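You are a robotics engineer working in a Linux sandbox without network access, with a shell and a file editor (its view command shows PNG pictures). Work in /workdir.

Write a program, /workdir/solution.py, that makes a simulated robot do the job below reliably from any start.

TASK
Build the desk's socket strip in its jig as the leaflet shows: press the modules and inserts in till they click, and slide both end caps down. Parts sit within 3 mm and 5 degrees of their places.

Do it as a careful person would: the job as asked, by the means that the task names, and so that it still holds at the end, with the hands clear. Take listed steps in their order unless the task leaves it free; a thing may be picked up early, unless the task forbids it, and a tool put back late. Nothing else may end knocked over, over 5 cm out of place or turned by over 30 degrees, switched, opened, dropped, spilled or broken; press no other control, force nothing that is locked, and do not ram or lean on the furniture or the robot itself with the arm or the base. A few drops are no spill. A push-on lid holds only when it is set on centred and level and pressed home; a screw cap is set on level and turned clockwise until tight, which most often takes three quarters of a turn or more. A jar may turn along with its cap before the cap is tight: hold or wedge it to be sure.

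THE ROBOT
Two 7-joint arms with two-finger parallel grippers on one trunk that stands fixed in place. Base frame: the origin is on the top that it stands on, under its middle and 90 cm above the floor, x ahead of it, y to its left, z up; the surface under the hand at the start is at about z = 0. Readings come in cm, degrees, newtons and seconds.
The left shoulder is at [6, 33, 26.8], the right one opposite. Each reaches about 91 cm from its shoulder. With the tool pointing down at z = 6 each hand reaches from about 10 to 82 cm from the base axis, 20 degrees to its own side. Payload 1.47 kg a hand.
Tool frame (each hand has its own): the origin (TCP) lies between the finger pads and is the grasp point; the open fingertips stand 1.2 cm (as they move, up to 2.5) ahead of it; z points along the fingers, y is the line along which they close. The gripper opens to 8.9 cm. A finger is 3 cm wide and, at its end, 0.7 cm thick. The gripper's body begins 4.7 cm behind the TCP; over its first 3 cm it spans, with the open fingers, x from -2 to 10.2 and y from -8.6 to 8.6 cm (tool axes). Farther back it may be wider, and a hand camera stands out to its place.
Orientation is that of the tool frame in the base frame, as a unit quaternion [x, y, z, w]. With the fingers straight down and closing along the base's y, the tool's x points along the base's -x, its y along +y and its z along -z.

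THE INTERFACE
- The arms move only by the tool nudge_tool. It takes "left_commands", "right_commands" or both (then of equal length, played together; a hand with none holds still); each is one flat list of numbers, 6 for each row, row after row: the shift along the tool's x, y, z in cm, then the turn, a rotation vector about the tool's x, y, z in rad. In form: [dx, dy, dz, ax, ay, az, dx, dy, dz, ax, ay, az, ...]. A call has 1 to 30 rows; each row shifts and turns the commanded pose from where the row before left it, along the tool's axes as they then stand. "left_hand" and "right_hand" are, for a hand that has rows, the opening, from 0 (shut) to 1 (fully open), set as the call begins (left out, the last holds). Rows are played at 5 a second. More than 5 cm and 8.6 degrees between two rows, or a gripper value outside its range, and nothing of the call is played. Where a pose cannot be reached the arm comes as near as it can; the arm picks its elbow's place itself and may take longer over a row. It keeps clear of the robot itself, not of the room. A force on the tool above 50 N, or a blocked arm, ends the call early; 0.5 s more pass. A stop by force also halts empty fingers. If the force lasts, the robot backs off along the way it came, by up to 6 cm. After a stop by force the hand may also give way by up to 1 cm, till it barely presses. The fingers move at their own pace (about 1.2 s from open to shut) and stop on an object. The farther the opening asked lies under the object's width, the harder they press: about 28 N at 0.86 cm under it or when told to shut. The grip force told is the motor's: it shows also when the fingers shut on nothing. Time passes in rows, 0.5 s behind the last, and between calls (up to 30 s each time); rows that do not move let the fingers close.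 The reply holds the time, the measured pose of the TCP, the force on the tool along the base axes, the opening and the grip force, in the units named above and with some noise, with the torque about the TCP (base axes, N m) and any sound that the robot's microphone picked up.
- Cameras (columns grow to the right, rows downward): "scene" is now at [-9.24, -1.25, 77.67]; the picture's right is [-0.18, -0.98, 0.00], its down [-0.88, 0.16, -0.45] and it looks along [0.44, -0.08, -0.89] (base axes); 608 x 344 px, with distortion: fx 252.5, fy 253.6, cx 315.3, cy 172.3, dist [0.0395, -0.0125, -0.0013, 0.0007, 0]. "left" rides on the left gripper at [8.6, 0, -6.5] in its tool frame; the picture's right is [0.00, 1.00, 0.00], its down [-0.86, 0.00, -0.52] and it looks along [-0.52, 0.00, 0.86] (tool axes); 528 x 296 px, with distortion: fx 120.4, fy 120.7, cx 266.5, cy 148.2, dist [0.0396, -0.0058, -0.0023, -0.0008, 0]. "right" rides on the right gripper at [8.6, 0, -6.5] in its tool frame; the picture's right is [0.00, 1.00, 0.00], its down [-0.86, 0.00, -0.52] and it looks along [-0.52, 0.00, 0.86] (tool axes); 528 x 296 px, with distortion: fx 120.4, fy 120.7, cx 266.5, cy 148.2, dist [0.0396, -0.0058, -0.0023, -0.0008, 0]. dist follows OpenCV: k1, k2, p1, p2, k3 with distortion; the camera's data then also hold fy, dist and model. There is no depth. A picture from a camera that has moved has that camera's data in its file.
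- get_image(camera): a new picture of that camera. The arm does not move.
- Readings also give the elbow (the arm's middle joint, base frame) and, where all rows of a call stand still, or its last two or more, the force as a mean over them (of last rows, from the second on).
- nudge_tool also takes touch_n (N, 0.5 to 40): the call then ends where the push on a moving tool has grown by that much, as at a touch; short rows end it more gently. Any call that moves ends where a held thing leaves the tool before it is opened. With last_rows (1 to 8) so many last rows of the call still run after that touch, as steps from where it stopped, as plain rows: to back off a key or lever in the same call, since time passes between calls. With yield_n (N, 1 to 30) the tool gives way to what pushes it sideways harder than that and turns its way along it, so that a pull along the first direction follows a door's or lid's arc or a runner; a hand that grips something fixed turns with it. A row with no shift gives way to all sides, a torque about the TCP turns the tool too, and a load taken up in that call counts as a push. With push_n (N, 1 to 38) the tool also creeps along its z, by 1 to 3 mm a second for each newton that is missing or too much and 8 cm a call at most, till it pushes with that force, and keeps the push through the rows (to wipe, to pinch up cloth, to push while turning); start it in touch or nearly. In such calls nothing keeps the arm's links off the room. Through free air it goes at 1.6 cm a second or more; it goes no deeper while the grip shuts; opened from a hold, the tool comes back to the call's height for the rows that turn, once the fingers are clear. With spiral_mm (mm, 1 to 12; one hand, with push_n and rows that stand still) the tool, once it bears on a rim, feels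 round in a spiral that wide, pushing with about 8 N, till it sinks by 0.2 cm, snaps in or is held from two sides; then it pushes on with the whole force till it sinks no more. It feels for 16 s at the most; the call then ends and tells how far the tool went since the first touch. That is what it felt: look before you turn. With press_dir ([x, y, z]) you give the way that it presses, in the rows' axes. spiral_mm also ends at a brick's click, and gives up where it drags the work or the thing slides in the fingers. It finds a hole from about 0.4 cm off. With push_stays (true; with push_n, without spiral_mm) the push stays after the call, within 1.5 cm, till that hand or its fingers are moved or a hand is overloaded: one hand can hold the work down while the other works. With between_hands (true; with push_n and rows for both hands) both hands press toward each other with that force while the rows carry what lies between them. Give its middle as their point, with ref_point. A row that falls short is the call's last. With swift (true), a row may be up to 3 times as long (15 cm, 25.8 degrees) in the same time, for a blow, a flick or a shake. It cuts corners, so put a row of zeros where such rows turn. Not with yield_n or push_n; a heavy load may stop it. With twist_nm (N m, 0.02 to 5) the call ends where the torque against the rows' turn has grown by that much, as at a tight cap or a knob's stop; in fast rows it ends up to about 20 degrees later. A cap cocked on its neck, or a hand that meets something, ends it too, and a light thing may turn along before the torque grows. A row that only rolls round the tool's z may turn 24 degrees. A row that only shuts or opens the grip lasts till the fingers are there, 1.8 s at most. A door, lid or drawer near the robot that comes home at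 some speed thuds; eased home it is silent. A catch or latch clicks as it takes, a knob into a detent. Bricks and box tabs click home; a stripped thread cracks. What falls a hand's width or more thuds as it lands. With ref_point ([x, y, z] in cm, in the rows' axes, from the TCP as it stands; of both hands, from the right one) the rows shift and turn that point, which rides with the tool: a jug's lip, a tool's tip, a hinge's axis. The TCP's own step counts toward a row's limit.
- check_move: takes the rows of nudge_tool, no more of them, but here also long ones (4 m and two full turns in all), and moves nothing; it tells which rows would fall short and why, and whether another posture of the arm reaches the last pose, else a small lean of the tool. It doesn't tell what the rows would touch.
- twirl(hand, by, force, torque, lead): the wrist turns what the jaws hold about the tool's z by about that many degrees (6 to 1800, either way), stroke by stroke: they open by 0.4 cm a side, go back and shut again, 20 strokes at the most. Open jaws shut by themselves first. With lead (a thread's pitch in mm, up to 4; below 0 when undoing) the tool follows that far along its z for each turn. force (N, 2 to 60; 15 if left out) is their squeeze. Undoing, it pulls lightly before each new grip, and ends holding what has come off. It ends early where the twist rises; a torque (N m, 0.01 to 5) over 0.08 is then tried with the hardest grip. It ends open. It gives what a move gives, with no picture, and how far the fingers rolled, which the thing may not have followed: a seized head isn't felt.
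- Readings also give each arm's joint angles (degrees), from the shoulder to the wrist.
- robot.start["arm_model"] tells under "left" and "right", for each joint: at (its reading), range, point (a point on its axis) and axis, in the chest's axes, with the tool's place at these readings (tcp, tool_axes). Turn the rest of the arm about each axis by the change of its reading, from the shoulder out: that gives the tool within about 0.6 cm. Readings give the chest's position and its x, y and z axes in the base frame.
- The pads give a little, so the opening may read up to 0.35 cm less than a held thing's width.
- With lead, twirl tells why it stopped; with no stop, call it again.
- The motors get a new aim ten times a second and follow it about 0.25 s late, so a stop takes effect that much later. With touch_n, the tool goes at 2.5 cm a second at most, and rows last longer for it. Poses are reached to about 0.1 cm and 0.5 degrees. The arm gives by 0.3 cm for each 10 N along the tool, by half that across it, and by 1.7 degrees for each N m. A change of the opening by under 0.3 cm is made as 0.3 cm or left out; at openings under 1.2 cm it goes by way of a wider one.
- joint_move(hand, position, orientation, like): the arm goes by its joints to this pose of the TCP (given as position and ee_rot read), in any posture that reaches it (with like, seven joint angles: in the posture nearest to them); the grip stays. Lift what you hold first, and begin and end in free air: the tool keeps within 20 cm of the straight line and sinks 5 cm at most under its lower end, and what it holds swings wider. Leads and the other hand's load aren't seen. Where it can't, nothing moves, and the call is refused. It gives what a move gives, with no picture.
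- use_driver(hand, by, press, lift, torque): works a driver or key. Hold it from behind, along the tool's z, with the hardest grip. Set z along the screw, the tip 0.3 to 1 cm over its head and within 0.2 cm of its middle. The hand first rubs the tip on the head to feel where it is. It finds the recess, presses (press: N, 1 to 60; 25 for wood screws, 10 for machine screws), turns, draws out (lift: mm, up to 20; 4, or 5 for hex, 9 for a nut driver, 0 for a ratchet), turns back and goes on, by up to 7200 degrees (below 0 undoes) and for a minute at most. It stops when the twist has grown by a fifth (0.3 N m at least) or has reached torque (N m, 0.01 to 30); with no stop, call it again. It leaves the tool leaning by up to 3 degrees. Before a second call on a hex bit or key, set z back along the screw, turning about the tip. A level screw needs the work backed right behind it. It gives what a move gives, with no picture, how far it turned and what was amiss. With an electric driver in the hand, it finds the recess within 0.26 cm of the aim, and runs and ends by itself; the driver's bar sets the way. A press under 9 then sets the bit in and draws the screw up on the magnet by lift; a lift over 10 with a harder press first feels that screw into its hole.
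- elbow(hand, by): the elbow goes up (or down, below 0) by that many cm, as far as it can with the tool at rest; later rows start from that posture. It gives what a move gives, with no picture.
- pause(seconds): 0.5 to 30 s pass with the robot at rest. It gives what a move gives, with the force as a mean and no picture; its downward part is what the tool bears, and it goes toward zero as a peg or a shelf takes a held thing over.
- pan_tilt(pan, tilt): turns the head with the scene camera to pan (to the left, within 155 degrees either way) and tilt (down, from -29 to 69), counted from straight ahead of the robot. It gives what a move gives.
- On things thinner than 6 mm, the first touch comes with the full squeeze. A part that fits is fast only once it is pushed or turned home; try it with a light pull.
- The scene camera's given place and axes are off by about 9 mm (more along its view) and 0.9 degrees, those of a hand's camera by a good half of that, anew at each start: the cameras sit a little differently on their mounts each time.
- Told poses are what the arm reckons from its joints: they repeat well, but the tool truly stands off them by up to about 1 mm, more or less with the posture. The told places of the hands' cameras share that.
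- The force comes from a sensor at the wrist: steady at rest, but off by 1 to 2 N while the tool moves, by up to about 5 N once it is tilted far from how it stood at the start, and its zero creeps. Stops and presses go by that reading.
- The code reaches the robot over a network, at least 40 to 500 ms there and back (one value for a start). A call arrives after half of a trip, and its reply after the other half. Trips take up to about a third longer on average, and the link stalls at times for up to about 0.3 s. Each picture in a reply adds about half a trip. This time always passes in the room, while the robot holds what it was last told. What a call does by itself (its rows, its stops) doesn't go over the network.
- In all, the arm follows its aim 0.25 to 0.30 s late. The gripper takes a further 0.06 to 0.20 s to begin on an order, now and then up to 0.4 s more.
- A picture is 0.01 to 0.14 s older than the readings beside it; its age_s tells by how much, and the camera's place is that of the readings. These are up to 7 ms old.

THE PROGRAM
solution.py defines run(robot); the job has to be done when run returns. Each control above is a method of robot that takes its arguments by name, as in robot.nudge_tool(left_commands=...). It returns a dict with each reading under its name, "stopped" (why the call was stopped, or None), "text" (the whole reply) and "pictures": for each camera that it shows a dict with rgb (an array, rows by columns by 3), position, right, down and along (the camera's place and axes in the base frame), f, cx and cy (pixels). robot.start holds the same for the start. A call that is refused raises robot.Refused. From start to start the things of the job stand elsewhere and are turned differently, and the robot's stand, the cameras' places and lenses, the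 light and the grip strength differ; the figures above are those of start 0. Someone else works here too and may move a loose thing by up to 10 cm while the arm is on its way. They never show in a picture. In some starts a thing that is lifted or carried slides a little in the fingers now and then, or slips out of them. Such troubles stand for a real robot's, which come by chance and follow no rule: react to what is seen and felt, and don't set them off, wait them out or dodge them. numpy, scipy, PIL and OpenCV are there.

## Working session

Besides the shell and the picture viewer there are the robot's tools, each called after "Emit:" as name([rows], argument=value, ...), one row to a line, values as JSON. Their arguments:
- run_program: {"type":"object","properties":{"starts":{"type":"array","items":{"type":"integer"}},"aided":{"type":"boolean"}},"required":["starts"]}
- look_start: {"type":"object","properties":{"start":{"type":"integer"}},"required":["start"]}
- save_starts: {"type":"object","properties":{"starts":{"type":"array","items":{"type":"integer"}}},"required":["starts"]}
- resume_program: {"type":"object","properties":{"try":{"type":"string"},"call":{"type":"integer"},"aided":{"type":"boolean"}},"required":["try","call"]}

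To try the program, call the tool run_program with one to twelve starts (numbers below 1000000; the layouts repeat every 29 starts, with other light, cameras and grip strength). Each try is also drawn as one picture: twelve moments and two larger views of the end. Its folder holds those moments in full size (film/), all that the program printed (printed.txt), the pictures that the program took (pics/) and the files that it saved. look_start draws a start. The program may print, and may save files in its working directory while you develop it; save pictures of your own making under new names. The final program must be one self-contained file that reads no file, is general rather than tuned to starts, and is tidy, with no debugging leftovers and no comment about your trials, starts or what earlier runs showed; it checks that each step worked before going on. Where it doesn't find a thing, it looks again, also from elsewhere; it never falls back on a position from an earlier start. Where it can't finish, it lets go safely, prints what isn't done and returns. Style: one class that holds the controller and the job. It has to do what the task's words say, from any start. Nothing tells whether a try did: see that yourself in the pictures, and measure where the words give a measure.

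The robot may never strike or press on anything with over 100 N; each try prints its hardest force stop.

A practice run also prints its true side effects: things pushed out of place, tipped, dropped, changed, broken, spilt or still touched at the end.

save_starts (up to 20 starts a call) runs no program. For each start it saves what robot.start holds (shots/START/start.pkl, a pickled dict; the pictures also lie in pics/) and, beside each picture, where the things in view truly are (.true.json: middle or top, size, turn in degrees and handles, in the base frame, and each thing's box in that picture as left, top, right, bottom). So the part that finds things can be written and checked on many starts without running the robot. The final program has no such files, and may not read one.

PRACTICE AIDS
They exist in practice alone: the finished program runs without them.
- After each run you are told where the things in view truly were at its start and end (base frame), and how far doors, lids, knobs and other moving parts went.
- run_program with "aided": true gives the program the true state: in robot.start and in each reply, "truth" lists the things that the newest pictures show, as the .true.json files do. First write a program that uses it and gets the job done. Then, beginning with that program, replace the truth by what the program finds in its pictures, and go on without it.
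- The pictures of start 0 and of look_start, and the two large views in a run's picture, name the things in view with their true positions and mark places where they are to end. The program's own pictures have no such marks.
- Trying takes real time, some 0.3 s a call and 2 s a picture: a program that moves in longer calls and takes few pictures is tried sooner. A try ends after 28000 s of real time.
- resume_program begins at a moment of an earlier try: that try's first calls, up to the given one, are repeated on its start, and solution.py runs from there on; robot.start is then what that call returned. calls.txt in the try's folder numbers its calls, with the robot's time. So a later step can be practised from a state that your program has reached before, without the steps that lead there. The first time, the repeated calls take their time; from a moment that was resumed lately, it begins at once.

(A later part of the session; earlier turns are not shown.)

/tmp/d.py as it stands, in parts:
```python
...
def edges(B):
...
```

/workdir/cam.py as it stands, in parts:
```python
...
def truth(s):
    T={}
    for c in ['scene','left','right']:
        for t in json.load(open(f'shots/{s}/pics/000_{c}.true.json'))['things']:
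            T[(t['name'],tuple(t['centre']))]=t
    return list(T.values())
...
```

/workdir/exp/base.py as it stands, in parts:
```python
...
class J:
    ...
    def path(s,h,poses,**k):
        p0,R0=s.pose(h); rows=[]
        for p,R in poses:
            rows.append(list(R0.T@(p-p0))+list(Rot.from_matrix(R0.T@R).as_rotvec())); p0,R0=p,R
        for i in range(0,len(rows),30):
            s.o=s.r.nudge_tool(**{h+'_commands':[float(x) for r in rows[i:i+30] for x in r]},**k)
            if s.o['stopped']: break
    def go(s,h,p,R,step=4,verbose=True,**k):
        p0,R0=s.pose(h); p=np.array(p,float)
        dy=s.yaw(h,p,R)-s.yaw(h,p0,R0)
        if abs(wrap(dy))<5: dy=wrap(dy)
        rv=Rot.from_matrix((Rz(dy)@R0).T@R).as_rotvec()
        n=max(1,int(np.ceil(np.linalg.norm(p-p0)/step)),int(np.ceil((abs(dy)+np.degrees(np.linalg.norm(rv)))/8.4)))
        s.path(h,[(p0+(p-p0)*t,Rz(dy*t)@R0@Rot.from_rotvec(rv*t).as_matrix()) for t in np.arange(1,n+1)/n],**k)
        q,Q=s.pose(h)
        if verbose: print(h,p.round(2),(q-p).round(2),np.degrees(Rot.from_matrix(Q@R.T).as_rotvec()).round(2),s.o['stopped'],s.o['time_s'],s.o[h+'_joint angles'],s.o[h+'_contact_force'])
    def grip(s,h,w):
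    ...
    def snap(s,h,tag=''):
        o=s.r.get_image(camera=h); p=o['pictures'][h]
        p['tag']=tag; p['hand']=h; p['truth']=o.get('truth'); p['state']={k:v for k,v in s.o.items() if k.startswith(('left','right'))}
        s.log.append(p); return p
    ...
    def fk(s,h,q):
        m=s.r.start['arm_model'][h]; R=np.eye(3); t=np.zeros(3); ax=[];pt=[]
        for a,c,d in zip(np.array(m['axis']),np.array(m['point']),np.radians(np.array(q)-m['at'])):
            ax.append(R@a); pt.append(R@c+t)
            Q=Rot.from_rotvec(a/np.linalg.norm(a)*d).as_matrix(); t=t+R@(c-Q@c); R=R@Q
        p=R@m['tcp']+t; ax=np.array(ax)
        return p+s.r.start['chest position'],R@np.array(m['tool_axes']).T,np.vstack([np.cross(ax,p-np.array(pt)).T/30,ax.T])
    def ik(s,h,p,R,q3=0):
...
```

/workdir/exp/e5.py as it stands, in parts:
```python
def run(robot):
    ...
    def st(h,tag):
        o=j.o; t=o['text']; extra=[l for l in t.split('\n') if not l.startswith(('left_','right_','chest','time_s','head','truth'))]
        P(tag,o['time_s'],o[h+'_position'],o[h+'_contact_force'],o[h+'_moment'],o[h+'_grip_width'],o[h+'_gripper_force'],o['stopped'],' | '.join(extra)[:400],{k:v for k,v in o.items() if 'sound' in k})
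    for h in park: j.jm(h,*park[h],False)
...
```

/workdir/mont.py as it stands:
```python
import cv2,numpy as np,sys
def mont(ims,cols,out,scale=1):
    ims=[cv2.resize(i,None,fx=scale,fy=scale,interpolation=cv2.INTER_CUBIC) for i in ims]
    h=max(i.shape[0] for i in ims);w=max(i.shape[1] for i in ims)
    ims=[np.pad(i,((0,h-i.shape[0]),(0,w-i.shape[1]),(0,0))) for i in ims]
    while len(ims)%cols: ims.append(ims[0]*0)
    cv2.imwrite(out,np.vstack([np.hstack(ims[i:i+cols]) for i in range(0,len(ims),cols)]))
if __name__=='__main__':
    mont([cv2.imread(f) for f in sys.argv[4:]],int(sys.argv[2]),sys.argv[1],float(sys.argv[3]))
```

View /tmp/m.png

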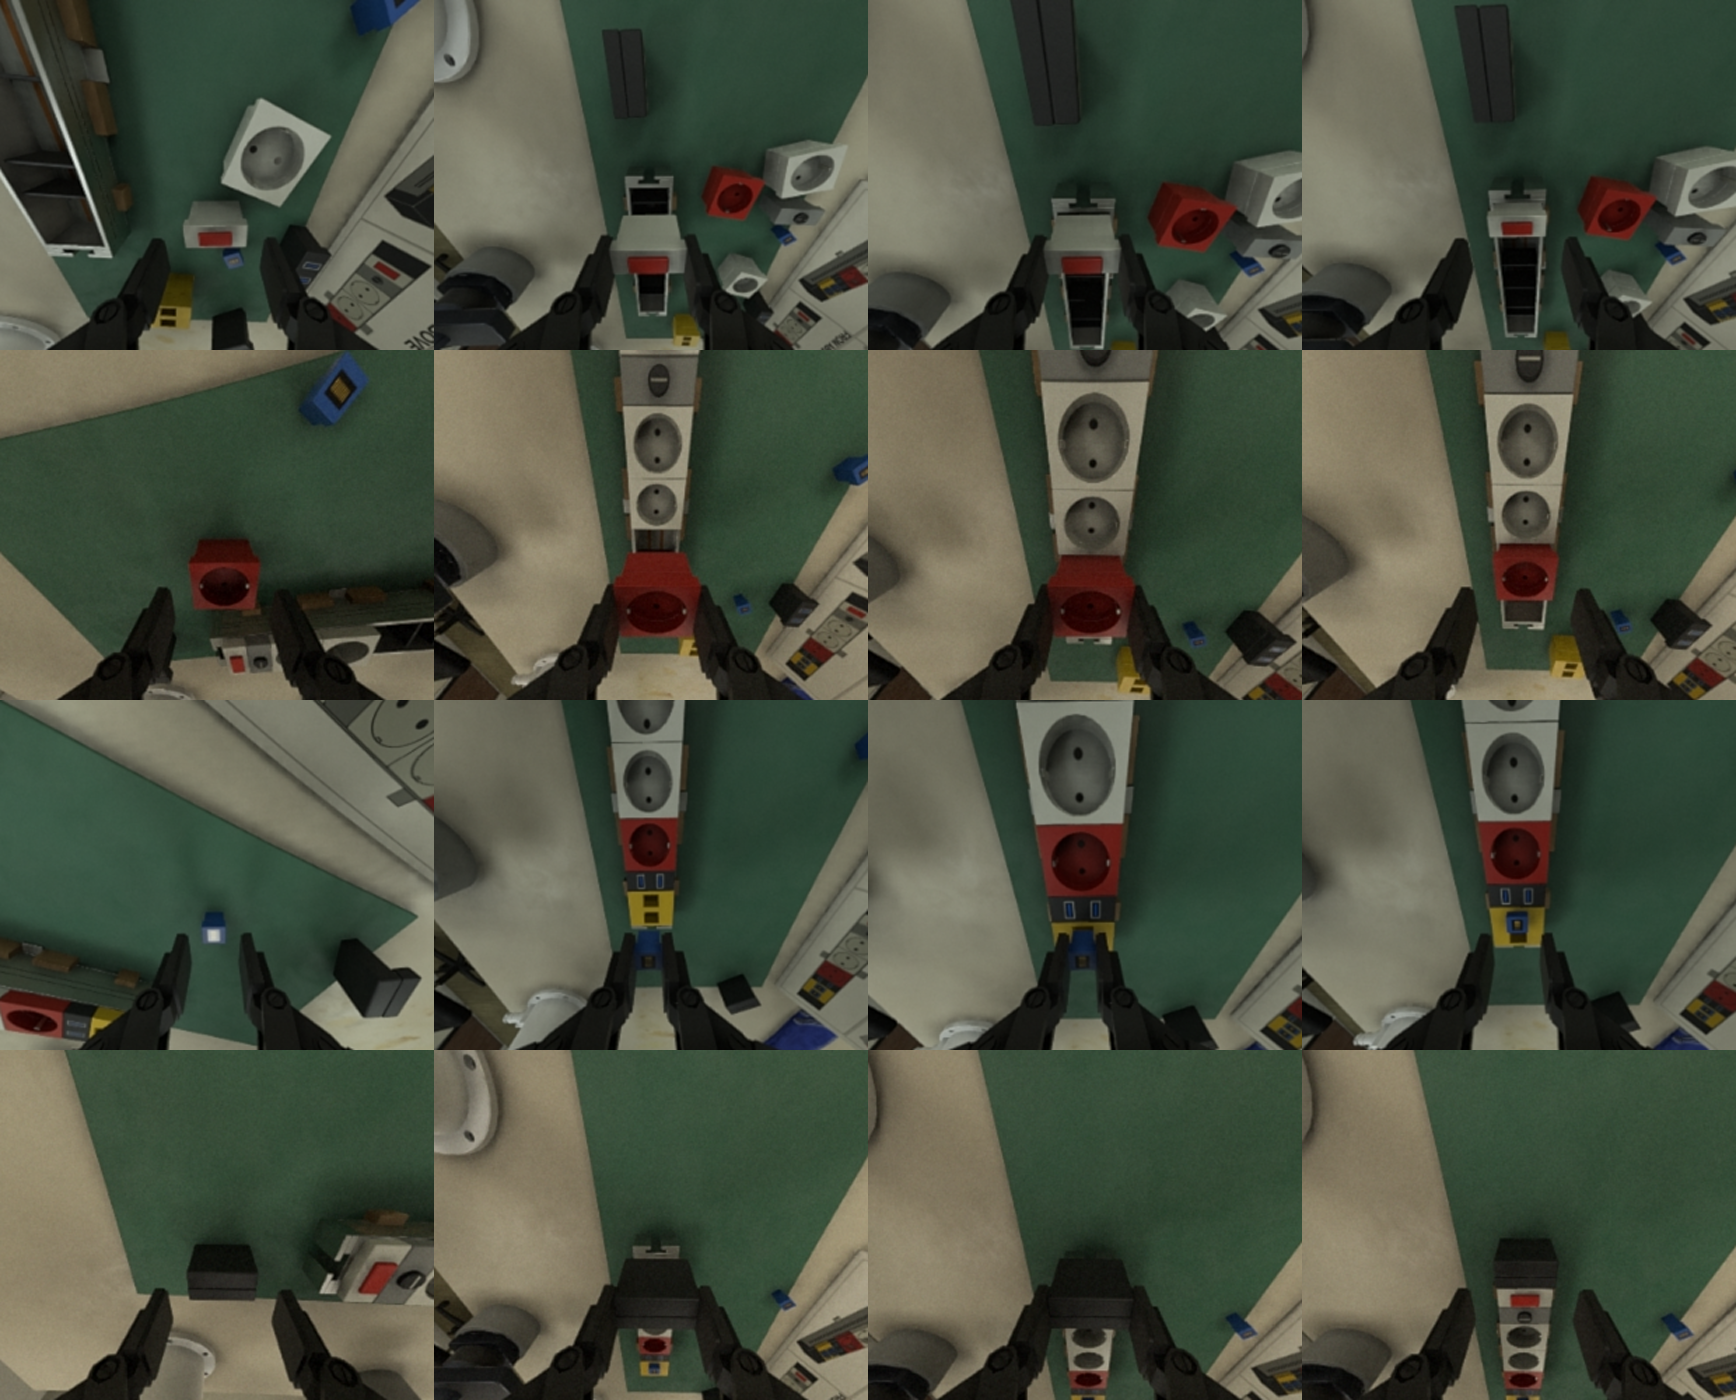

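```bash
mkdir -p /workdir/src && cd /workdir && cat > src/a_model.py <<'EOF'
"""Builds the desk's socket strip in its jig, in the order that the leaflet shows.

The hand cameras are calibrated on the board and the channel. Parts are found by
comparing box models with the pictures, stood upright where they lie, set into
their slots and pressed home. Lengths are in cm and angles in degrees; a pose is
a 4 x 4 matrix in the base frame.
"""
from collections import Counter
from itertools import islice, product
from types import SimpleNamespace as Record

import cv2
import numpy as np
from numpy.linalg import inv, norm
from scipy.optimize import minimize
from scipy.spatial.transform import Rotation

X, Y, Z = np.eye(3)


# ---------------------------------------------------------------- geometry

def rigid(position=(0, 0, 0), rotvec=(0, 0, 0)):
    """Poses from positions and rotation vectors (rad)."""
    position, rotvec = np.broadcast_arrays(position, rotvec)
    pose = np.zeros(position.shape[:-1] + (4, 4))
    axes = Rotation.from_rotvec(np.array(rotvec, float).reshape(-1, 3)).as_matrix()
    pose[..., :3, :3] = axes.reshape(position.shape + (3,))
    pose[..., :3, 3] = position
    pose[..., 3, 3] = 1
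    return pose


def turn(axis, degrees):
    return rigid(rotvec=np.multiply.outer(np.radians(degrees), axis))


def frame(position, x, y, z):
    return rigid(position, Rotation.from_matrix(np.array([x, y, z]).T).as_rotvec())


def place(pose):
    return pose[..., :3, 3]


def rotvec(pose):
    return Rotation.from_matrix(pose[..., :3, :3]).as_rotvec()


def carry(pose, points):
    """Points given in the frame of a pose, in the frame that the pose is given in."""
    if pose.ndim == 2:
        return points @ pose[:3, :3].T + place(pose)
    return np.atleast_2d(points) @ pose[:, :3, :3].transpose(0, 2, 1) + place(pose)[:, None]


def stepped(pose, step, pivot):
    """The pose shifted by step[:3] and turned by step[3:] about the pivot."""
    return rigid(pivot + step[..., :3], step[..., 3:]) @ rigid(-pivot) @ pose


def apart(a, b):
    """Distance and angle between two poses."""
    return norm(place(a) - place(b)), np.degrees(norm(rotvec(inv(a) @ b)))


def unit(vectors):
    return vectors / (norm(vectors, axis=-1, keepdims=True) + 1e-12)


def lean(axis):
    """Angle between a direction and straight up."""
    return np.degrees(np.arccos(np.clip(axis[..., 2], -1, 1)))


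def bearing(vector):
    return np.degrees(np.arctan2(vector[..., 1], vector[..., 0]))


def wrap(degrees):
    return (degrees + 180) % 360 - 180


def lattice(*ticks):
    return np.stack(np.meshgrid(*ticks, indexing="ij"), -1).astype(float)


def downward(position, heading):
    """The tool pointing down; the heading leads from its camera to its fingers."""
    return rigid(position) @ turn(Z, heading) @ turn(Y, 180)


# ------------------------------------------------------------------ colours

# A colour is (red against blue, purple against green, brightness) of the log
# picture, counted from the board's. Each paint has a mean and a spread, first
# for faces that look up and then for shaded ones.
COLOUR_AXES = np.array([[1, .5, 0], [0, -1, 1], [-1, .5, 0]], np.float32)
PAINTS = {
    "board": [(0, 0, 0, .06, .05, .40), (0, 0, 0, .06, .05, .40)],
    "desk": [(.29, .21, .60, .04, .03, .35), (.29, .21, .60, .04, .03, .35)],
    "white": [(.19, .21, .78, .04, .03, .30), (.19, .18, .15, .05, .04, .35)],
    "grey": [(.15, .22, .35, .05, .04, .30), (.17, .18, -.30, .06, .05, .35)],
    "black": [(.15, .22, -.43, .06, .05, .30), (.14, .16, -1.2, .08, .07, .35)],
    "red": [(1.05, .62, -.30, .20, .15, .35), (1.45, .68, -1.2, .30, .20, .45)],
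    "yellow": [(1.23, -.14, .57, .20, .12, .35), (1.80, -.45, 0, .35, .20, .45)],
    "blue": [(-.58, .29, -.07, .20, .10, .35), (-.95, .18, -.76, .25, .12, .45)],
    "wood": [(.70, .20, .10, .20, .08, .40), (.70, .20, -.50, .20, .08, .40)],
    "socket": [(.20, .20, -.30, .70, .20, .90), (.20, .20, -.70, .70, .20, .90)],
}
PAINT = {name: 2 * i for i, name in enumerate(PAINTS)}
MEANS, SPREADS = np.split(np.array(list(PAINTS.values()), np.float32).reshape(-1, 6), 2, axis=1)
MISMATCH = 5.0


def paint_costs(colours):
    """How badly each colour suits each paint, up to MISMATCH."""
    cost = sum(((colours[..., k, None] - MEANS[:, k]) / SPREADS[:, k]) ** 2 for k in range(3))
    return np.minimum(cost / 2, MISMATCH)


# ------------------------------------------------------------------- shapes

def block(half_x, half_y, bottom, top, paint, x=0, y=0, edges="all"):
    """A box; edges tells which of its edges show crisply: "all", "top" or None."""
    return Record(low=np.array([x - half_x, y - half_y, bottom]),
                  high=np.array([x + half_x, y + half_y, top]), paint=PAINT[paint], edges=edges)


def mark(half_x, half_y, paint, x=0, y=0, round_=False):
    """A hole or a print on a top face."""
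    return Record(at=np.array([x, y, 0.]), half=np.array([half_x, half_y, 0.]),
                  paint=PAINT[paint] + 1, round=round_)


def box_edges(low, high, top_only):
    """Rows of a point and a direction along the edges of a box."""
    rows = []
    for axis in range(2 if top_only else 3):
        ticks = [[low[0], high[0]], [low[1], high[1]], [high[2]] if top_only else [low[2], high[2]]]
        count = int(np.clip((high[axis] - low[axis]) / .4, 1, 45))
        ticks[axis] = np.linspace(low[axis], high[axis], count + 2)[1:-1]
        rows += [np.r_[point, np.eye(3)[axis]] for point in lattice(*ticks).reshape(-1, 3)]
    return rows


def make_shape(blocks, marks=(), rounding=0):
    rows = [row for b in blocks if b.edges for row in box_edges(b.low, b.high, b.edges == "top")]
    for m in marks:
        if m.round:
            spokes = turn(Z, np.arange(0, 360, 18))
            rows += list(np.c_[m.at + m.half * spokes[:, :3, 0], spokes[:, :3, 1]])
        elif m.paint != PAINT["socket"] + 1:
            rows += box_edges(m.at - m.half, m.at + m.half, True)
    low, high = np.min([b.low for b in blocks], 0), np.max([b.high for b in blocks], 0)
    return Record(blocks=list(blocks), marks=list(marks), edges=np.reshape(rows, (-1, 6)), low=low,
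                  high=high, middle=(low + high) / 2, radius=norm(high - low) / 2, rounding=rounding)


def joined(shape, other, pose):
    """A shape with another one added at a pose that keeps the boxes square."""
    blocks = []
    for b in other.blocks:
        corners = carry(pose, np.array([b.low, b.high]))
        blocks.append(Record(low=corners.min(0), high=corners.max(0), paint=b.paint, edges=b.edges and "top"))
    marks = [Record(**{**vars(m), "at": carry(pose, m.at)}) for m in other.marks]
    return make_shape(shape.blocks + blocks, shape.marks + marks)


def module(half_x, paint, knobs=(), marks=()):
    return make_shape([block(half_x, 2.45, -1, 0, paint), block(half_x - .13, 2.22, -4.2, -1, paint), *knobs], marks)


def channel():
    def wall(half_x, half_y, x, y):
        return block(half_x, half_y, -3.6, 0, "grey", x, y, "top")

    blocks = [block(12.3, 2.27, -3.6, -3.3, "grey", edges=None)]
    for side in (1, -1):
        blocks += [wall(13.6, .14, 0, 2.41 * side), wall(.21, 2.27, 12.51 * side, 0)]
        for cheek in (1, -1):
            blocks += [wall(.24, .55, 12.96 * side, 1.72 * cheek), wall(.2, .835, 13.4 * side, 1.435 * cheek)]
    dividers = (-10.125, -7.875, -3.375, 1.125, 5.625, 7.875)
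    return make_shape(blocks + [block(.09, 2.27, -3.3, -.4, "black", x, edges="top") for x in dividers])


# A part's origin is the middle of its top, with x along the channel once it is
# in. Its first block is the head, by which it is held, and its second the body.
SHAPES = {
    "switch module": module(1.11, "white", knobs=[block(.65, 1.3, 0, .4, "red")]),
    "fuse module": module(1.11, "grey", knobs=[block(.58, .58, 0, .45, "black", edges=None)]),
    "white mains module": module(2.24, "white", marks=[mark(1.87, 1.87, "white", round_=True)]),
    "red mains module": module(2.24, "red", marks=[mark(1.87, 1.87, "red", round_=True)]),
    "charging module": module(1.11, "black", marks=[mark(.75, .38, "socket", y=y) for y in (1, -1)]),
    "network module": module(2.24, "yellow", marks=[mark(.76, .84, "wood", x=x) for x in (1.1, -1.1)]),
    "network insert": make_shape([block(.85, .95, -.9, 0, "blue"), block(.7, .79, -2.4, -.9, "blue")],
                                 [mark(.58, .45, "socket")]),
    "end cap": make_shape([block(1.4, 2.6, -1, 0, "black"), block(.75, 2.6, -4.6, -1, "black", x=.65),
                           block(.19, 1.12, -4.6, -1, "black", x=-.81),
                           block(.26, .55, -4.6, -1, "black", x=-.36, edges=None)]),
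}
BOARD_TOP, RIM = .8, 4.4
BOARD = make_shape([block(14, 31, -BOARD_TOP, 0, "board", edges="top")])
DESK = make_shape([block(200, 200, -9, 0, "desk", edges=None)])
CHANNEL = channel()
JIG = make_shape([block(10.2, 3.8, -3.6, -2.2, "wood", edges=None)])
JIG_ON_BOARD = rigid((-7, 0, RIM - BOARD_TOP)) @ turn(Z, -90)
LEAFLET = make_shape([block(.5, 22, 0, 30, "white", x=.5, edges=None)])
COLUMN = make_shape([block(6.5, 6.5, -9, 36, "white", edges=None)], rounding=6.5)
HEAD_POLE = make_shape([block(5, 5, -9, 80, "grey", edges=None)], rounding=5)
RESTS = np.array([np.eye(4), turn(Y, 90), turn(X, 90), turn(X, 180), turn(Y, -90), turn(X, -90)])


def slot(kind, along, top=1., entry=3.2, ways=(0, 180), press=20, fingers=3.2, clicks=True):
    """A part's place in the channel's frame; its foot meets the opening entry cm above that."""
    return Record(kind=kind, poses=rigid((along, 0, top)) @ turn(Z, ways), entry=entry,
                  press=press, fingers=fingers, clicks=clicks)


# The leaflet's steps; the channel's x runs from the robot's left to its right.
STEPS = [
    slot("switch module", -11.25),
    slot("fuse module", -9),
    slot("white mains module", -5.625),
    slot("white mains module", -1.125),
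    slot("red mains module", 3.375),
    slot("charging module", 6.75),
    slot("network module", 10.125),
    slot("network insert", 9.025, top=1.9, entry=1.5, press=24, fingers=0),
    slot("network insert", 11.225, top=1.9, entry=1.5, press=24, fingers=0),
    slot("end cap", -13.75, entry=3.6, ways=[180], press=10, clicks=False),
    slot("end cap", 13.75, entry=3.6, ways=[0], press=10, clicks=False),
]


def middle(thing):
    return carry(thing.pose, thing.shape.middle)


def distance(things, points):
    """Distance from each point to the nearest of the things; below zero inside one."""
    nearest = np.full(len(points), np.inf)
    for thing in things:
        local, rounding = carry(inv(thing.pose), points).T.copy(), thing.shape.rounding
        for b in thing.shape.blocks:
            out = np.maximum(b.low[:, None] - local, local - b.high[:, None]) + rounding
            nearest = np.minimum(nearest, norm(np.maximum(out, 0), axis=0) + np.minimum(out.max(0), 0) - rounding)
    return nearest


def cast(shape, poses, eyes, rays):
    """For each pose and ray: how many ray lengths away the shape is hit, and on what paint."""
    back = inv(poses).astype(np.float32)
    start = (back[:, :3, :3] @ np.atleast_2d(eyes).T.astype(np.float32) + back[:, :3, 3:]).transpose(1, 0, 2)
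    way = (back[:, :3, :3] @ rays.T.astype(np.float32)).transpose(1, 0, 2)
    slope = 1 / np.where(way == 0, np.float32(1e-9), way)
    upward = abs(poses[:, 2, :3]).argmax(1), np.arange(len(poses))
    depth = np.full(way.shape[1:], 1e3, np.float32)
    paint = np.zeros(depth.shape, np.int8)
    for b in shape.blocks:
        first, second = ((np.float32(corner)[:, None, None] - start) * slope for corner in (b.low, b.high))
        near = np.minimum(first, second)
        enter = near.max(0)
        hit = (enter < np.maximum(first, second).min(0)) & (enter < depth) & (enter > 0)
        depth = np.where(hit, enter, depth)
        paint = np.where(hit, np.int8(b.paint) + (near[upward] < enter), paint)
    if shape.marks:
        spot = start + depth * way
        for m in shape.marks:
            x, y, z = abs(spot - np.float32(m.at)[:, None, None])
            inside = x * x + y * y < m.half[0] ** 2 if m.round else (x < m.half[0]) & (y < m.half[1])
            paint[inside & (z < .01)] = m.paint
    return depth, paint


def render(things, eyes, rays):
    """Depth and paint of what each ray meets first."""
    depth, paint = np.full(len(rays), 1e3), np.full(len(rays), PAINT["desk"])
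    ways = unit(rays)
    for thing in things:
        offset = middle(thing) - eyes
        passing = (offset * offset).sum(-1) - (offset * ways).sum(-1)
        near = np.flatnonzero(passing < thing.shape.radius ** 2)
        if len(near):
            (d,), (p,) = cast(thing.shape, thing.pose[None], eyes if eyes.ndim == 1 else eyes[near], rays[near])
            closer = d < depth[near]
            depth[near[closer]], paint[near[closer]] = d[closer], p[closer]
    return depth, paint


# -------------------------------------------------------------------- the hand

FULL_OPENING = 8.89


def fingertip(opening):
    """How far the fingertips stand ahead of the TCP; they swing on links."""
    return np.sqrt(5.5 ** 2 - (opening / 2 - .9) ** 2) - 2.99


def finger_points(opening):
    """Points on the finger on the tool's +y side, which thickens towards its knuckle."""
    x, outer, back = lattice(np.linspace(-1.5, 1.5, 9), [0, .5, 1], [0, .4, .8, 1.2, 1.6, 2, 3, 4, 5, 6]).reshape(-1, 3).T
    return np.c_[x, opening / 2 + outer * np.interp(back, [0, 4, 6], [.7, 2.5, 4.2]), fingertip(opening) - back]


BODY_POINTS = np.vstack([points.reshape(-1, 3) for points in (
    lattice(np.linspace(-2.5, 4, 5), np.linspace(-5.2, 5.2, 7), [-4.5, -6]),
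    lattice(np.linspace(-4, 4, 5), np.linspace(-5.2, 5.2, 7), [-7.5, -10, -12.5, -15]),
    lattice([6.5, 8.4, 10.2], [-2.4, -.8, .8, 2.4], [-4.8, -7, -10]))])


def hand_points(opening):
    finger = finger_points(opening)
    return np.vstack([finger, finger * (1, -1, 1)])


# ----------------------------------------------------------------- pictures

def project(view, points):
    """Pixels of points in the base frame."""
    local = carry(inv(view.pose), points)
    depth = np.maximum(local[..., 2], .01)
    x, y = np.clip(local[..., 0] / depth, -2.4, 2.4), np.clip(local[..., 1] / depth, -1.5, 1.5)
    k1, k2, p1, p2, k3 = view.dist
    r2 = x * x + y * y
    bulge = 1 + r2 * (k1 + r2 * (k2 + r2 * k3))
    bent = np.stack([x * bulge + 2 * p1 * x * y + p2 * (r2 + 2 * x * x),
                     y * bulge + 2 * p2 * x * y + p1 * (r2 + 2 * y * y)], -1)
    return np.where((r2 < 5)[..., None], bent * view.focal + view.centre, -9).astype(np.float32)


def sample(image, pixels, mode=cv2.INTER_LINEAR):
    flat = pixels.reshape(-1, 2)
    rows = np.pad(flat, ((0, 256 - len(flat) % 256), (0, 0))).reshape(-1, 256, 2)
    values = cv2.remap(image, rows, None, mode).reshape(-1, *image.shape[2:])
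    return values[:len(flat)].reshape(pixels.shape[:-1] + image.shape[2:])


def edge_misses(thing, others, view, reach):
    """Seeks a thing's visible edges within reach pixels of where they should be.

    Gives the edge points, how many pixels each moves across its edge per cm of
    shift, by how many pixels it misses, and a weight that is zero if not found.
    """
    eye = place(view.pose)
    points = carry(thing.pose, thing.shape.edges[:, :3])
    shown = sample(view.free, project(view, points)) > 0
    points = points[shown]
    rays = points - eye
    across = unit(np.cross(rays, thing.shape.edges[shown, 3:] @ thing.pose[:3, :3].T))
    pixel = (rays @ view.pose[:3, 2] / view.focal[0])[:, None]
    beside = np.vstack([rays + side * pixel * across for side in (0, -.6, .6)])
    depth, paint = (a.reshape(3, -1) for a in render([thing, *others], eye, beside))
    rgb = np.exp((MEANS + view.tint) @ inv(COLOUR_AXES))
    change = rgb[paint[2]] - rgb[paint[1]]
    shown = (depth[0] > 1 - .05 / norm(rays, axis=1)) & (norm(change, axis=1) > 10)
    points, across, pixel, change = points[shown], across[shown], pixel[shown], change[shown]

    offsets = np.arange(-reach - 1, reach + 1.1, .5)
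    pixels = project(view, points[:, None] + offsets[:, None] * (pixel * across)[:, None])
    profile = (sample(view.rgb, pixels, cv2.INTER_CUBIC) * unit(change)[:, None]).sum(-1)
    rise = profile[:, 2:] - profile[:, :-2]
    peaks = rise[:, 1:-1] * ((rise[:, 1:-1] >= rise[:, 2:]) & (rise[:, 1:-1] > rise[:, :-2]))
    best, row = (peaks * np.exp(-.5 * (offsets[2:-2] / reach) ** 2)).argmax(1), np.arange(len(points))
    before, top, after = (rise[row, best + k] for k in range(3))
    miss = offsets[best + 2] + np.clip(.25 * (before - after) / np.minimum(before - 2 * top + after, -1e-6), -.5, .5)
    weight = np.clip((peaks[row, best] - 4) / 16, 0, 1) * sample(view.free, pixels).min(1)
    return points, across / pixel, miss, weight


def sensitivity(points, slope, pivot):
    """How the misses change with a shift and with a turn about the pivot."""
    return np.c_[slope, np.cross(points - pivot, slope)]


def robust_step(rows, miss, weight, reach, stiffness):
    step = np.zeros(rows.shape[1])
    for scale in (1, .5, .25, .2):
        trust = weight / (1 + ((miss - rows @ step) / (scale * reach)) ** 2)
        step = np.linalg.solve(rows.T * trust @ rows + np.diag(stiffness), rows.T * trust @ miss)
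    return step


ANY_WAY, LEVEL, FLAT = np.eye(6), np.eye(6)[[0, 1, 2, 5]], np.eye(6)[[0, 1, 5]]
STIFFNESS = np.array([1, 1, 1, 10, 10, 10.])


def fit_edges(thing, others, views, freedom, reaches=(3, 2, 1.5, 1.5)):
    """Moves a thing within its freedom onto its edges; gives the share of them that agree."""
    for reach in reaches:
        found = [edge_misses(thing, others, view, reach) for view in views]
        points, slope, miss, weight = map(np.concatenate, zip(*found))
        rows = sensitivity(points, slope, middle(thing)) @ freedom.T
        step = robust_step(rows, miss, weight, reach, freedom ** 2 @ STIFFNESS)
        thing.pose = stepped(thing.pose, step @ freedom, middle(thing))
    return ((abs(miss - rows @ step) < .7) & (weight > 0)).sum() / max(len(miss), 10)


def evidence(centre, radius, others, views, count):
    """Rays through a ball, with what each gains if a paint explains it instead of the others."""
    index = np.arange(count)
    disc = radius * np.sqrt((index + .5) / count)[:, None] * turn(Z, 137.508 * index)[:, :2, 0]
    found = []
    for view in views:
        eye = place(view.pose)
        right = unit(np.cross(view.pose[:3, 1], centre - eye))
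        targets = centre + disc @ [right, unit(np.cross(centre - eye, right))]
        pixels = project(view, targets)
        rows = np.c_[np.tile(eye, (count, 1)), unit(targets - eye), sample(view.colour, pixels) - view.tint]
        found.append(rows[sample(view.free, pixels) > 0])
    eyes, rays, colours = np.split(np.vstack(found), 3, axis=1)
    depth, paint = render(others, eyes, rays)
    cost, row = paint_costs(colours), np.arange(len(rays))
    behind = np.min([cost[:, :PAINT["white"]].min(1), cost[row, paint], cost[row, paint ^ 1]], 0)
    return Record(eyes=eyes, rays=rays, depth=depth, cost=cost, gain=behind[:, None] - cost,
                  area=np.pi * radius ** 2 / count)


def judge(shape, poses, seen):
    """For each pose: the gain, the share of its rays that suit it, and the area in sight."""
    depth, paint = cast(shape, poses, seen.eyes, seen.rays)
    shown, row = depth < np.minimum(seen.depth + .2, 999), np.arange(len(seen.rays))
    count = shown.sum(1)
    suits = ((seen.cost[row, paint] < MISMATCH) & (seen.gain[row, paint] > -1.5) & shown).sum(1)
    return (seen.gain[row, paint] * shown).sum(1) * seen.area, suits / np.maximum(count, 1), count * seen.area


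def best_views(views, point, count):
    """The nearest views that have the point in sight."""
    around = point + 1.5 * np.array([X, -X, Y, -Y])
    showing = [view for view in views if sample(view.free, project(view, around)).sum() >= 3]
    return sorted(showing, key=lambda view: norm(place(view.pose) - point))[:count]

EOF
cat > src/b_see.py <<'EOF'

class StripBuilder:
    """The controller and the job."""

    def __init__(self, robot):
        self.robot = robot
        self.reading = robot.start
        self.random = np.random.default_rng(0)
        self.arms = [self.make_arm(name, side) for name, side in (("left", 1), ("right", -1))]
        self.room = [Record(shape=DESK, pose=np.eye(4)), Record(shape=HEAD_POLE, pose=np.eye(4))]
        self.room += [Record(shape=COLUMN, pose=rigid(arm.points[0] * (1, 1, 0))) for arm in self.arms]
        self.board = self.strip = self.leaflet = None
        self.loose = []          # the parts that are known to lie about
        self.vacated = []        # places from which a part has gone
        self.to_do = list(STEPS)
        self.clicks = 0

    def make_arm(self, name, side):
        start = self.robot.start
        model, picture = start["arm_model"][name], start["pictures"][name]
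        chest = frame(start["chest position"], *start["chest axes"])
        arm = Record(name=name, side=side, zero=np.array(model["at"]), limits=np.array(model["range"]),
                     points=carry(chest, np.array(model["point"])),
                     axes=unit(np.array(model["axis"]) @ chest[:3, :3].T),
                     tool=chest @ frame(model["tcp"], *model["tool_axes"]),
                     mount=np.eye(4), tint=np.zeros(3), held=None, parked=False)
        arm.camera = inv(self.tool(arm)) @ frame(*(picture[key] for key in ("position", "right", "down", "along")))
        return arm

    def tool(self, arm):
        return rigid(self.reading[arm.name + "_position"],
                     Rotation.from_quat(self.reading[arm.name + "_ee_rot"]).as_rotvec())

    def joints(self, arm):
        return np.array(self.reading[arm.name + "_joint angles"])

    def opening(self, arm):
        return self.reading[arm.name + "_grip_width"]

    def things(self, but=None):
        known = [*self.room, self.board, self.strip, self.leaflet, *self.loose]
        return [thing for thing in known if thing is not None and thing is not but]

    # ------------------------------------------------------------- seeing

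    def snap(self, arm):
        picture = self.robot.get_image(camera=arm.name)["pictures"][arm.name]
        rgb = np.array(picture["rgb"], np.float32)
        view = Record(told=frame(*(picture[key] for key in ("position", "right", "down", "along"))),
                      focal=np.array([picture["f"], picture.get("fy", picture["f"])]),
                      centre=np.array([picture["cx"], picture["cy"]]) - .5,
                      dist=picture.get("dist", np.zeros(5)), opening=self.opening(arm), rgb=rgb,
                      colour=np.log(cv2.GaussianBlur(rgb, (0, 0), .7) + 8) @ COLOUR_AXES)
        self.correct(arm, view)
        return view

    @staticmethod
    def correct(arm, view):
        """Applies the camera's calibration to a view and masks the gripper out."""
        view.pose, view.tint = view.told @ arm.mount, arm.tint
        tool = view.told @ inv(arm.camera)
        palm = int(project(view, carry(tool, np.array([4, 0, -4.])))[1])
        view.free = np.zeros(view.rgb.shape[:2], np.uint8)
        view.free[2:min(palm, len(view.free) * 3 // 4), 2:-2] = 1
        for finger in np.split(hand_points(view.opening), 2):
            pixels = project(view, carry(tool, finger))
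            outline = cv2.convexHull(pixels[pixels[:, 0] > 0].astype(np.int32))
            cv2.fillConvexPoly(view.free, outline, 0)
            cv2.polylines(view.free, [outline], True, 0, 4)

    def find_board(self, views):
        """Finds the green board roughly, as the rectangle that covers the most green."""
        best, size = .4, (2 * BOARD.high[1::-1]).astype(int) + 1
        for yaw in range(-20, 21, 2):
            points = carry(turn(Z, yaw), lattice(range(0, 70), range(-70, 70), [BOARD_TOP])[:, :, 0])
            green = shown = 0
            for view in views:
                pixels = project(view, points)
                free, colour = sample(view.free, pixels), sample(view.colour, pixels)
                green = green + free * np.where((colour[..., 1] < -.16) & (colour[..., 0] < .45), 1., -1.)
                shown = shown + free
            cover = cv2.GaussianBlur(cv2.blur(green / np.maximum(shown, 1), tuple(size)), (0, 0), 1)
            if cover.max() > best:
                best = cover.max()
                self.board = Record(shape=BOARD, pose=rigid(points.reshape(-1, 3)[cover.argmax()]) @ turn(Z, yaw))
        return self.board is not None

    def calibrate(self, arm, views):
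        """Fits the camera's mount together with the board and the channel."""
        patch = carry(self.board.pose, lattice(range(-11, 12), range(-28, 29), [0]).reshape(-1, 3))
        colours = []
        for view in views:
            pixels = project(view, patch[norm(patch - place(view.pose), axis=1) < 35])
            colours.append(sample(view.colour, pixels)[sample(view.free, pixels) > 0])
        arm.tint = np.median(np.vstack(colours), 0)
        for reach in (14, 10, 7, 4, 3, 2, 2, 1.5, 1.5):
            if self.strip is None and reach < 3:
                self.strip = Record(shape=CHANNEL, pose=self.board.pose @ JIG_ON_BOARD)
                self.room.append(Record(shape=JIG, pose=self.strip.pose))
            targets = [self.board, self.strip] if reach < 3 else [self.board]
            found = []
            for view in views:
                self.correct(arm, view)
                for k, thing in enumerate(targets):
                    points, slope, miss, weight = edge_misses(thing, self.things(thing), view, reach)
                    rows = np.zeros((len(miss), 12))
                    rows[:, :6] = -sensitivity(carry(inv(view.pose), points), slope @ view.pose[:3, :3], 0)
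                    rows[:, 6 + 3 * k:9 + 3 * k] = sensitivity(points, slope, middle(thing)) @ FLAT.T
                    found.append((rows, miss, weight))
            rows, miss, weight = map(np.concatenate, zip(*found))
            step = robust_step(rows, miss, weight, reach, np.ones(12))
            arm.mount = arm.mount @ rigid(step[:3], step[3:6])
            for thing, move in zip(targets, step[6:].reshape(2, 3)):
                thing.pose = stepped(thing.pose, move @ FLAT, middle(thing))
        for view in views:
            self.correct(arm, view)
        return np.mean((abs(miss) < .7) & (weight > 0))

    def find_leaflet(self, views):
        """Finds the leaning plane behind the board on which the views agree about the print."""
        sheet = lattice([0], np.arange(-36, 36, .6), np.arange(1.5, 13, .6))[0]

        def plane(back, yaw, slant):
            return self.board.pose @ rigid((BOARD.high[0] + back, 0, -BOARD_TOP)) @ turn(Z, yaw) @ turn(Y, slant)

        def agreement(guess):
            points, prints = carry(plane(*guess), sheet), []
            for view in views:
                pixels = project(view, points)
                grey = sample(view.colour, pixels)[..., 2]
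                detail = cv2.GaussianBlur(grey, (0, 0), .7) - cv2.blur(grey, (5, 5))
                prints.append(np.tanh(12 * detail) * cv2.erode(sample(view.free, pixels), np.ones((5, 5))))
            pairs = np.count_nonzero(prints, axis=0) ** 2 + 4
            columns = ((np.sum(prints, 0) ** 2 - np.square(prints).sum(0)) / pairs).mean(1)
            return np.convolve(columns, np.ones(67) / 67, "same")

        def cost(guess):
            return -agreement(guess).max()

        guess = np.array(min(product(np.arange(0, 12, .8), range(-12, 13, 3), [28]), key=cost))
        simplex = guess + np.vstack([np.zeros(3), np.diag([.4, 1.5, 2])])
        guess = minimize(cost, guess, method="Nelder-Mead", options={"initial_simplex": simplex, "xatol": .05}).x
        self.leaflet = Record(shape=LEAFLET, pose=plane(*guess) @ rigid(sheet[agreement(guess).argmax(), 0] * Y))

    def ground(self, points):
        """Height of the board or the desk under the points."""
        local = abs(carry(inv(self.board.pose), points))
        return BOARD_TOP * ((local[..., 0] < BOARD.high[0]) & (local[..., 1] < BOARD.high[1]))

    def rested(self, shape, poses, may_hover=False):
        """The poses raised or lowered till the shape rests on the ground."""
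        points = carry(poses, shape.edges[:, :3])
        rise = (self.ground(points) - points[..., 2]).max(1)
        return rigid(np.outer(np.maximum(rise, 0) if may_hover else rise, Z)) @ poses

    def refine(self, part, views):
        """Fits a part's pose to its edges; one that nearly stands upright does so exactly."""
        others = self.things(part)
        share = fit_edges(part, others, views, ANY_WAY)
        if lean(part.pose[:3, 2]) < 5:
            part.pose = stepped(part.pose, np.r_[0, 0, 0, np.cross(part.pose[:3, 2], Z)], middle(part))
            share = fit_edges(part, others, views, LEVEL, (1.5, 1.5))
        return share

    def identify(self, spot, kinds, views):
        """The part, of any of these kinds and resting on any face, that best explains a spot."""
        radius = max(SHAPES[kind].radius for kind in kinds) + 1
        centre = spot + .3 * radius * Z
        views = best_views(views, centre, 7)
        if len(views) < 2:
            return None
        seen = evidence(centre, radius, self.things(), views, 1800 // len(views))
        may_hover = distance([self.strip], spot[None])[0] < 1.5
        guesses = []
        for kind in kinds:
            shape = SHAPES[kind]
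            for rest in RESTS if kind == "end cap" else RESTS[:4]:
                poses = rigid(centre) @ turn(Z, np.arange(0, 360, 15)) @ rest @ rigid(-shape.middle)
                poses = self.rested(shape, poses, may_hover)
                gains = judge(shape, poses, seen)[0]
                guesses += [Record(kind=kind, shape=shape, pose=poses[k], gain=gains[k])
                            for k in (gains.argmax(), gains.argmax() - 12)]
        for size, keep in zip(np.geomspace(.6, .12, 12), (30, 24, 18, 14, 12, 10, 8, 8, 6, 6, 6, 6)):
            guesses = sorted(guesses, key=lambda guess: -guess.gain)[:keep]
            for guess in guesses:
                steps = self.random.normal(size=(20, 6)) * size * (1, 1, 1, .35, .35, .35)
                steps[:10, 2:5] = steps[0] = 0
                poses = self.rested(guess.shape, stepped(guess.pose, steps, middle(guess)), may_hover)
                gains = judge(guess.shape, poses, seen)[0]
                guess.pose, guess.gain = poses[gains.argmax()], gains.max()
        seen = evidence(centre, radius, self.things(), views, 1500)
        for guess in guesses:
            guess.sharp = self.refine(guess, views)
            (guess.gain,), (guess.suits,), (guess.area,) = judge(guess.shape, guess.pose[None], seen)
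        part = max(guesses, key=lambda guess: guess.gain * (1 + guess.sharp))
        part.rivals = guesses
        return part

    def occupancy(self, views):
        """Points just over the ground, how well each view sees them, and which paints it sees there."""
        points = carry(self.board.pose, lattice(np.arange(-28, 26, .5), np.arange(-45, 45, .5), [0])[:, :, 0])
        on_strip = (abs(carry(inv(self.strip.pose), points))[..., :2] < CHANNEL.high[:2]).all(-1)
        points[..., 2] = np.where(on_strip, RIM + 1.5, self.ground(points) + .7)
        flat, weights, paints = points.reshape(-1, 3), [], []
        for view in views:
            pixels = project(view, flat)
            cost = paint_costs(sample(view.colour, pixels) - view.tint)[:, :PAINT["wood"]]
            odds = np.exp(-np.minimum(cost[:, ::2], cost[:, 1::2]))
            paints.append(odds / odds.sum(1, keepdims=True))
            weights.append(sample(view.free, pixels) * np.minimum(28 / norm(flat - place(view.pose), axis=1), 1) ** 4)
        return points, np.array(weights, np.float32), np.array(paints, np.float32)

    def missing(self):
        return Counter(step.kind for step in self.to_do) - Counter(part.kind for part in self.loose)

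    def detect(self, views):
        """Adds the missing parts that stand where no view sees the ground."""
        grid, weights, paints = self.occupancy(views)
        points = grid.reshape(-1, 3)
        untried = np.ones(len(points), bool)
        added = self.things()
        for _ in range(6 + 2 * sum(self.missing().values())):
            if not self.missing():
                break
            untried &= distance(added, points) > .4
            for view, weight in zip(views, weights):
                shown = np.flatnonzero(weight)
                weight[shown] *= render(added, place(view.pose), points[shown] - place(view.pose))[0] > 1
            shares = np.einsum("vn,vnp->np", weights, paints) / (weights.sum(0)[:, None] + .3)
            filled = np.maximum(shares[:, 2:].sum(1) - 3 * shares[:, 0] - 1.5 * shares[:, 1], 0) * untried
            filled *= np.count_nonzero(weights > .1, axis=0) >= 2
            filled = cv2.GaussianBlur(filled.reshape(grid.shape[:2]), (0, 0), 2).ravel()
            if filled.max() < .12:
                break
            spot = points[filled.argmax()]
            away = norm(points - spot, axis=1)
            share = shares[away < .8].mean(0)
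            kinds = [kind for kind, shape in SHAPES.items() if share[shape.blocks[0].paint // 2] > .15]
            part = self.identify(spot, kinds, views) if set(kinds) & set(self.missing()) else None
            self.note(spot, filled.max(), part)
            if part and part.suits > .6 and part.sharp > .5 and part.gain > part.area and part.kind in self.missing():
                self.loose.append(part)
                added = [part]
            else:
                untried &= away > 2.5
                added = []
EOF
cat > off.py <<'EOF'
import pickle,sys,time,glob,numpy as np,cv2
np.set_printoptions(suppress=True,precision=2,linewidth=200)
src=''.join(open(f).read() for f in sorted(glob.glob('/workdir/src/[a-y]_*.py')))
open('/tmp/prog.py','w').write(src); sys.path.insert(0,'/tmp')
from prog import *
import prog, cam
from mont import mont
class Fake:
    def __init__(s,st): s.start=st
    def get_image(s,camera): return {'pictures':{camera:s.p}}
def load(S,f=None):
    L=pickle.load(open(f or f'runs/006_start{S}/log.pkl','rb')); r=Fake(cam.start(S)); b=StripBuilder(r); V=[]
    for p in L:
        r.p=p; b.reading=p['state']; arm=b.arms[p['hand']=='right']; v=b.snap(arm); v.arm=arm; v.tag=p['tag']; v.state=p['state']; V.append(v)
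    return b,V
def draw(v,things,sc=3):
    im=cv2.resize(np.clip(np.sqrt(v.rgb[:,:,::-1]/255)*255*(.6+.4*v.free[...,None]),0,255).astype(np.uint8),None,fx=sc,fy=sc,interpolation=cv2.INTER_CUBIC)
    for t in things:
        if not len(t.shape.edges): continue
        P,s,m,w=edge_misses(t,[o for o in things if o is not t],v,1.5)
        for u,mm,ww in zip(project(v,P),m,w): cv2.circle(im,tuple(int(round(x)) for x in (u+.5)*sc-.5),1,(0,255,0) if ww>0 and abs(mm)<.7 else (0,0,255),-1)
    return im
def desc(p): return f"{p.kind[:9]:9s} {middle(p)} yaw {bearing(p.pose[:3,1])-90:.0f} lean {lean(p.pose[:3,2]):.0f}"+(f" g{p.gain:.0f} g/a {p.gain/max(p.area,1e-6):.1f} su {p.suits:.2f} sh {p.sharp:.2f}" if hasattr(p,'sharp') else '')
EOF
cat > t1.py <<'EOF'
from off import *
for S in map(int,sys.argv[1:]):
    b,V=load(S); V=[v for v in V if v.tag!='g']; T=cam.truth(S); t0=time.time()
    b.find_board(V[:6]); print('==',S,place(b.board.pose),bearing(b.board.pose[:3,0]),round(time.time()-t0,1))
    for a in b.arms:
        q=b.calibrate(a,[v for v in V if v.arm is a]); print(' ',round(q,2),place(a.mount),np.degrees(rotvec(a.mount)),place(b.board.pose),place(b.strip.pose),round(bearing(b.strip.pose[:3,0]),2),a.tint,round(time.time()-t0,1))
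    b.find_leaflet(V); l=[t for t in T if 'leaf' in t['name']][0]
    print('  leaf',place(b.leaflet.pose),round(bearing(b.leaflet.pose[:3,1])-180,1),round(lean(b.leaflet.pose[:3,2]),1),'true',carry(rigid(l['centre'])@turn(Z,l['yaw']),np.array([0,-9.65,0]))[:2],l['yaw'],round(time.time()-t0,1))
    b.robot=None; pickle.dump((b,V),open(f'/tmp/b{S}.pkl','wb'))
mont([draw(V[i],b.things(),2) for i in (1,4,6,7)],2,'/tmp/m.png',.85)
EOF
python3 t1.py 1 2 3 19
```

```text
Traceback (most recent call last):
  File "/workdir/t1.py", line 4, in <module>
    b.find_board(V[:6]); print('==',S,place(b.board.pose),bearing(b.board.pose[:3,0]),round(time.time()-t0,1))
                                            ^^^^^^^^^^^^
AttributeError: 'NoneType' object has no attribute 'pose'
```

```bash
cd /workdir && sed -i 's/- (offset \* ways).sum(-1)$/- (offset * ways).sum(-1) ** 2/' src/a_model.py && python3 -c "
from off import *
b,V=load(1); v=V[1]; print(b.arms[0].camera, v.free.mean(), v.colour[100,300], project(v,np.array([28,5,.8])))
mont([draw(v,[],1) for v in V[:3]+V[-3:]]+[cv2.cvtColor(((v.colour[...,1]<-.16)*255).astype(np.uint8),8) for v in V[:3]],3,'/tmp/m.png',1)"
```

```text
[[ 0.   -0.86 -0.52  8.61]
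 [ 1.    0.    0.   -0.05]
 [-0.   -0.52  0.86 -6.55]
 [ 0.    0.    0.    1.  ]] 0.690180947993448 [ 0.25 -0.12  4.41] [334.62 179.53]
```

View /tmp/m.png

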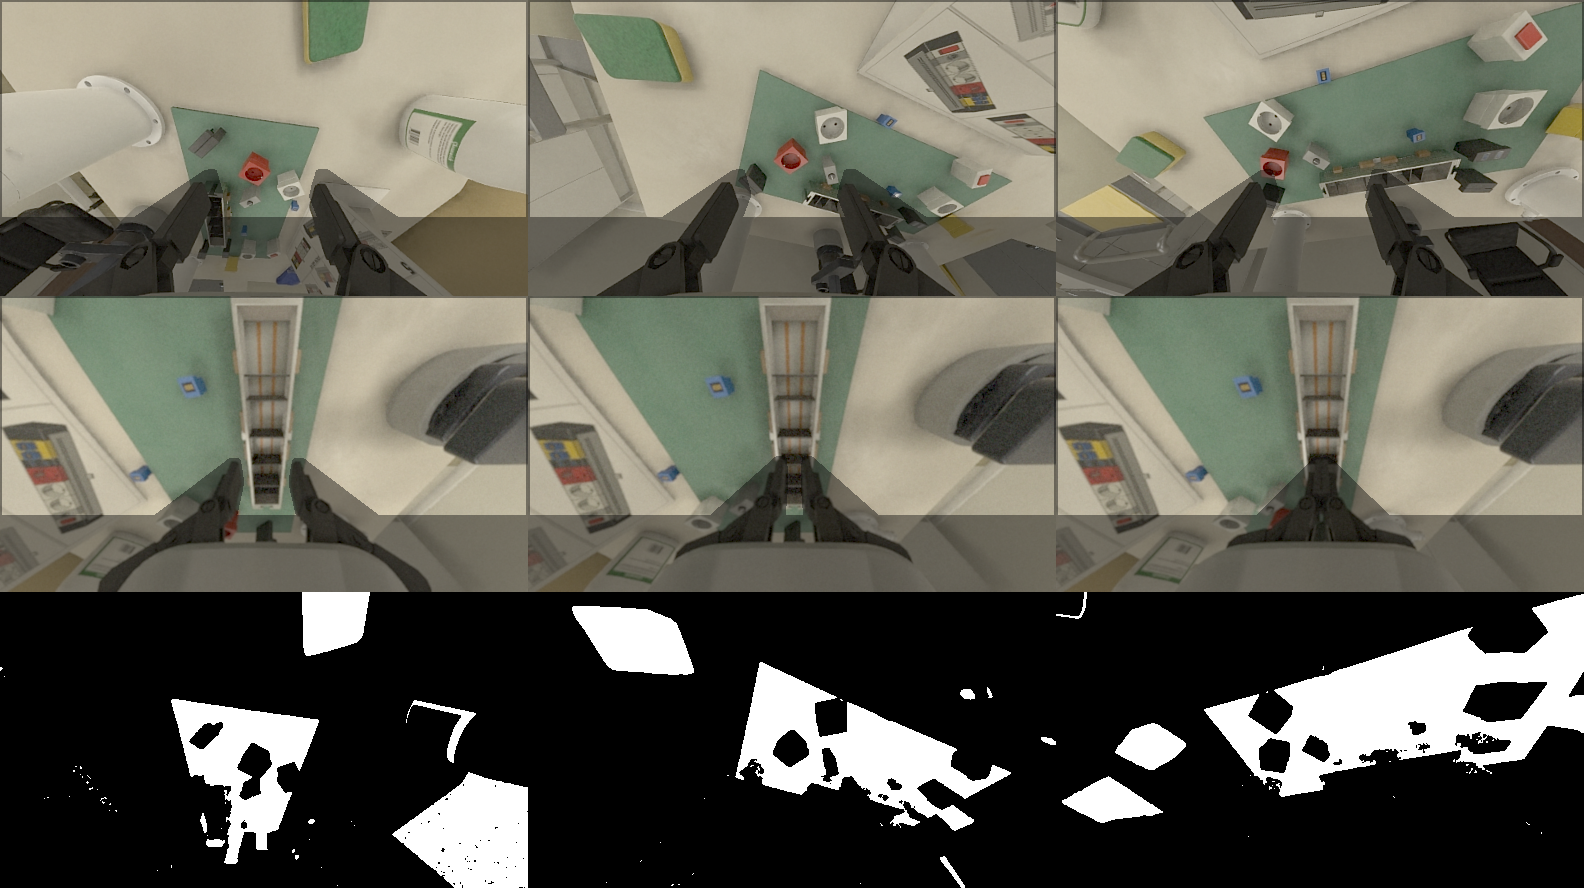

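```bash
cd /workdir && python3 - <<'EOF'
s=open('src/b_see.py').read()
s=s.replace("np.where((colour[..., 1] < -.16) & (colour[..., 0] < .45), 1., -1.)","np.where(colour[..., 1] + abs(colour[..., 0]) / 2 < -.1, 1, -.5)").replace("best, size = .4,","best, size = .3,")
open('src/b_see.py','w').write(s)
EOF
python3 t1.py 1 2 3 5 12 16 17 21 22 24 26 19
```

```text
== 1 [28.16  4.02  0.8 ] -2.0 0.1
  0.85 [ 0.61 -0.46  0.5 ] [ 0.63 -0.48 -0.49] [28.56  4.96  0.8 ] [21.54  4.99  4.4 ] -89.97 [ 0.05 -0.26  4.1 ] 0.4
  0.72 [ 0.11  0.14 -0.73] [ 0.13 -0.26 -0.13] [28.54  5.1   0.8 ] [21.5  5.   4.4] -89.8 [ 0.08 -0.27  4.24] 0.7
  leaf [47.48  0.36  0.  ] -89.5 30.5 true [47.85  0.8 ] -90.0 1.9Traceback (most recent call last):
  File "/workdir/t1.py", line 4, in <module>
    b.find_board(V[:6]); print('==',S,place(b.board.pose),bearing(b.board.pose[:3,0]),round(time.time()-t0,1))
                                            ^^^^^^^^^^^^
AttributeError: 'NoneType' object has no attribute 'pose'
```

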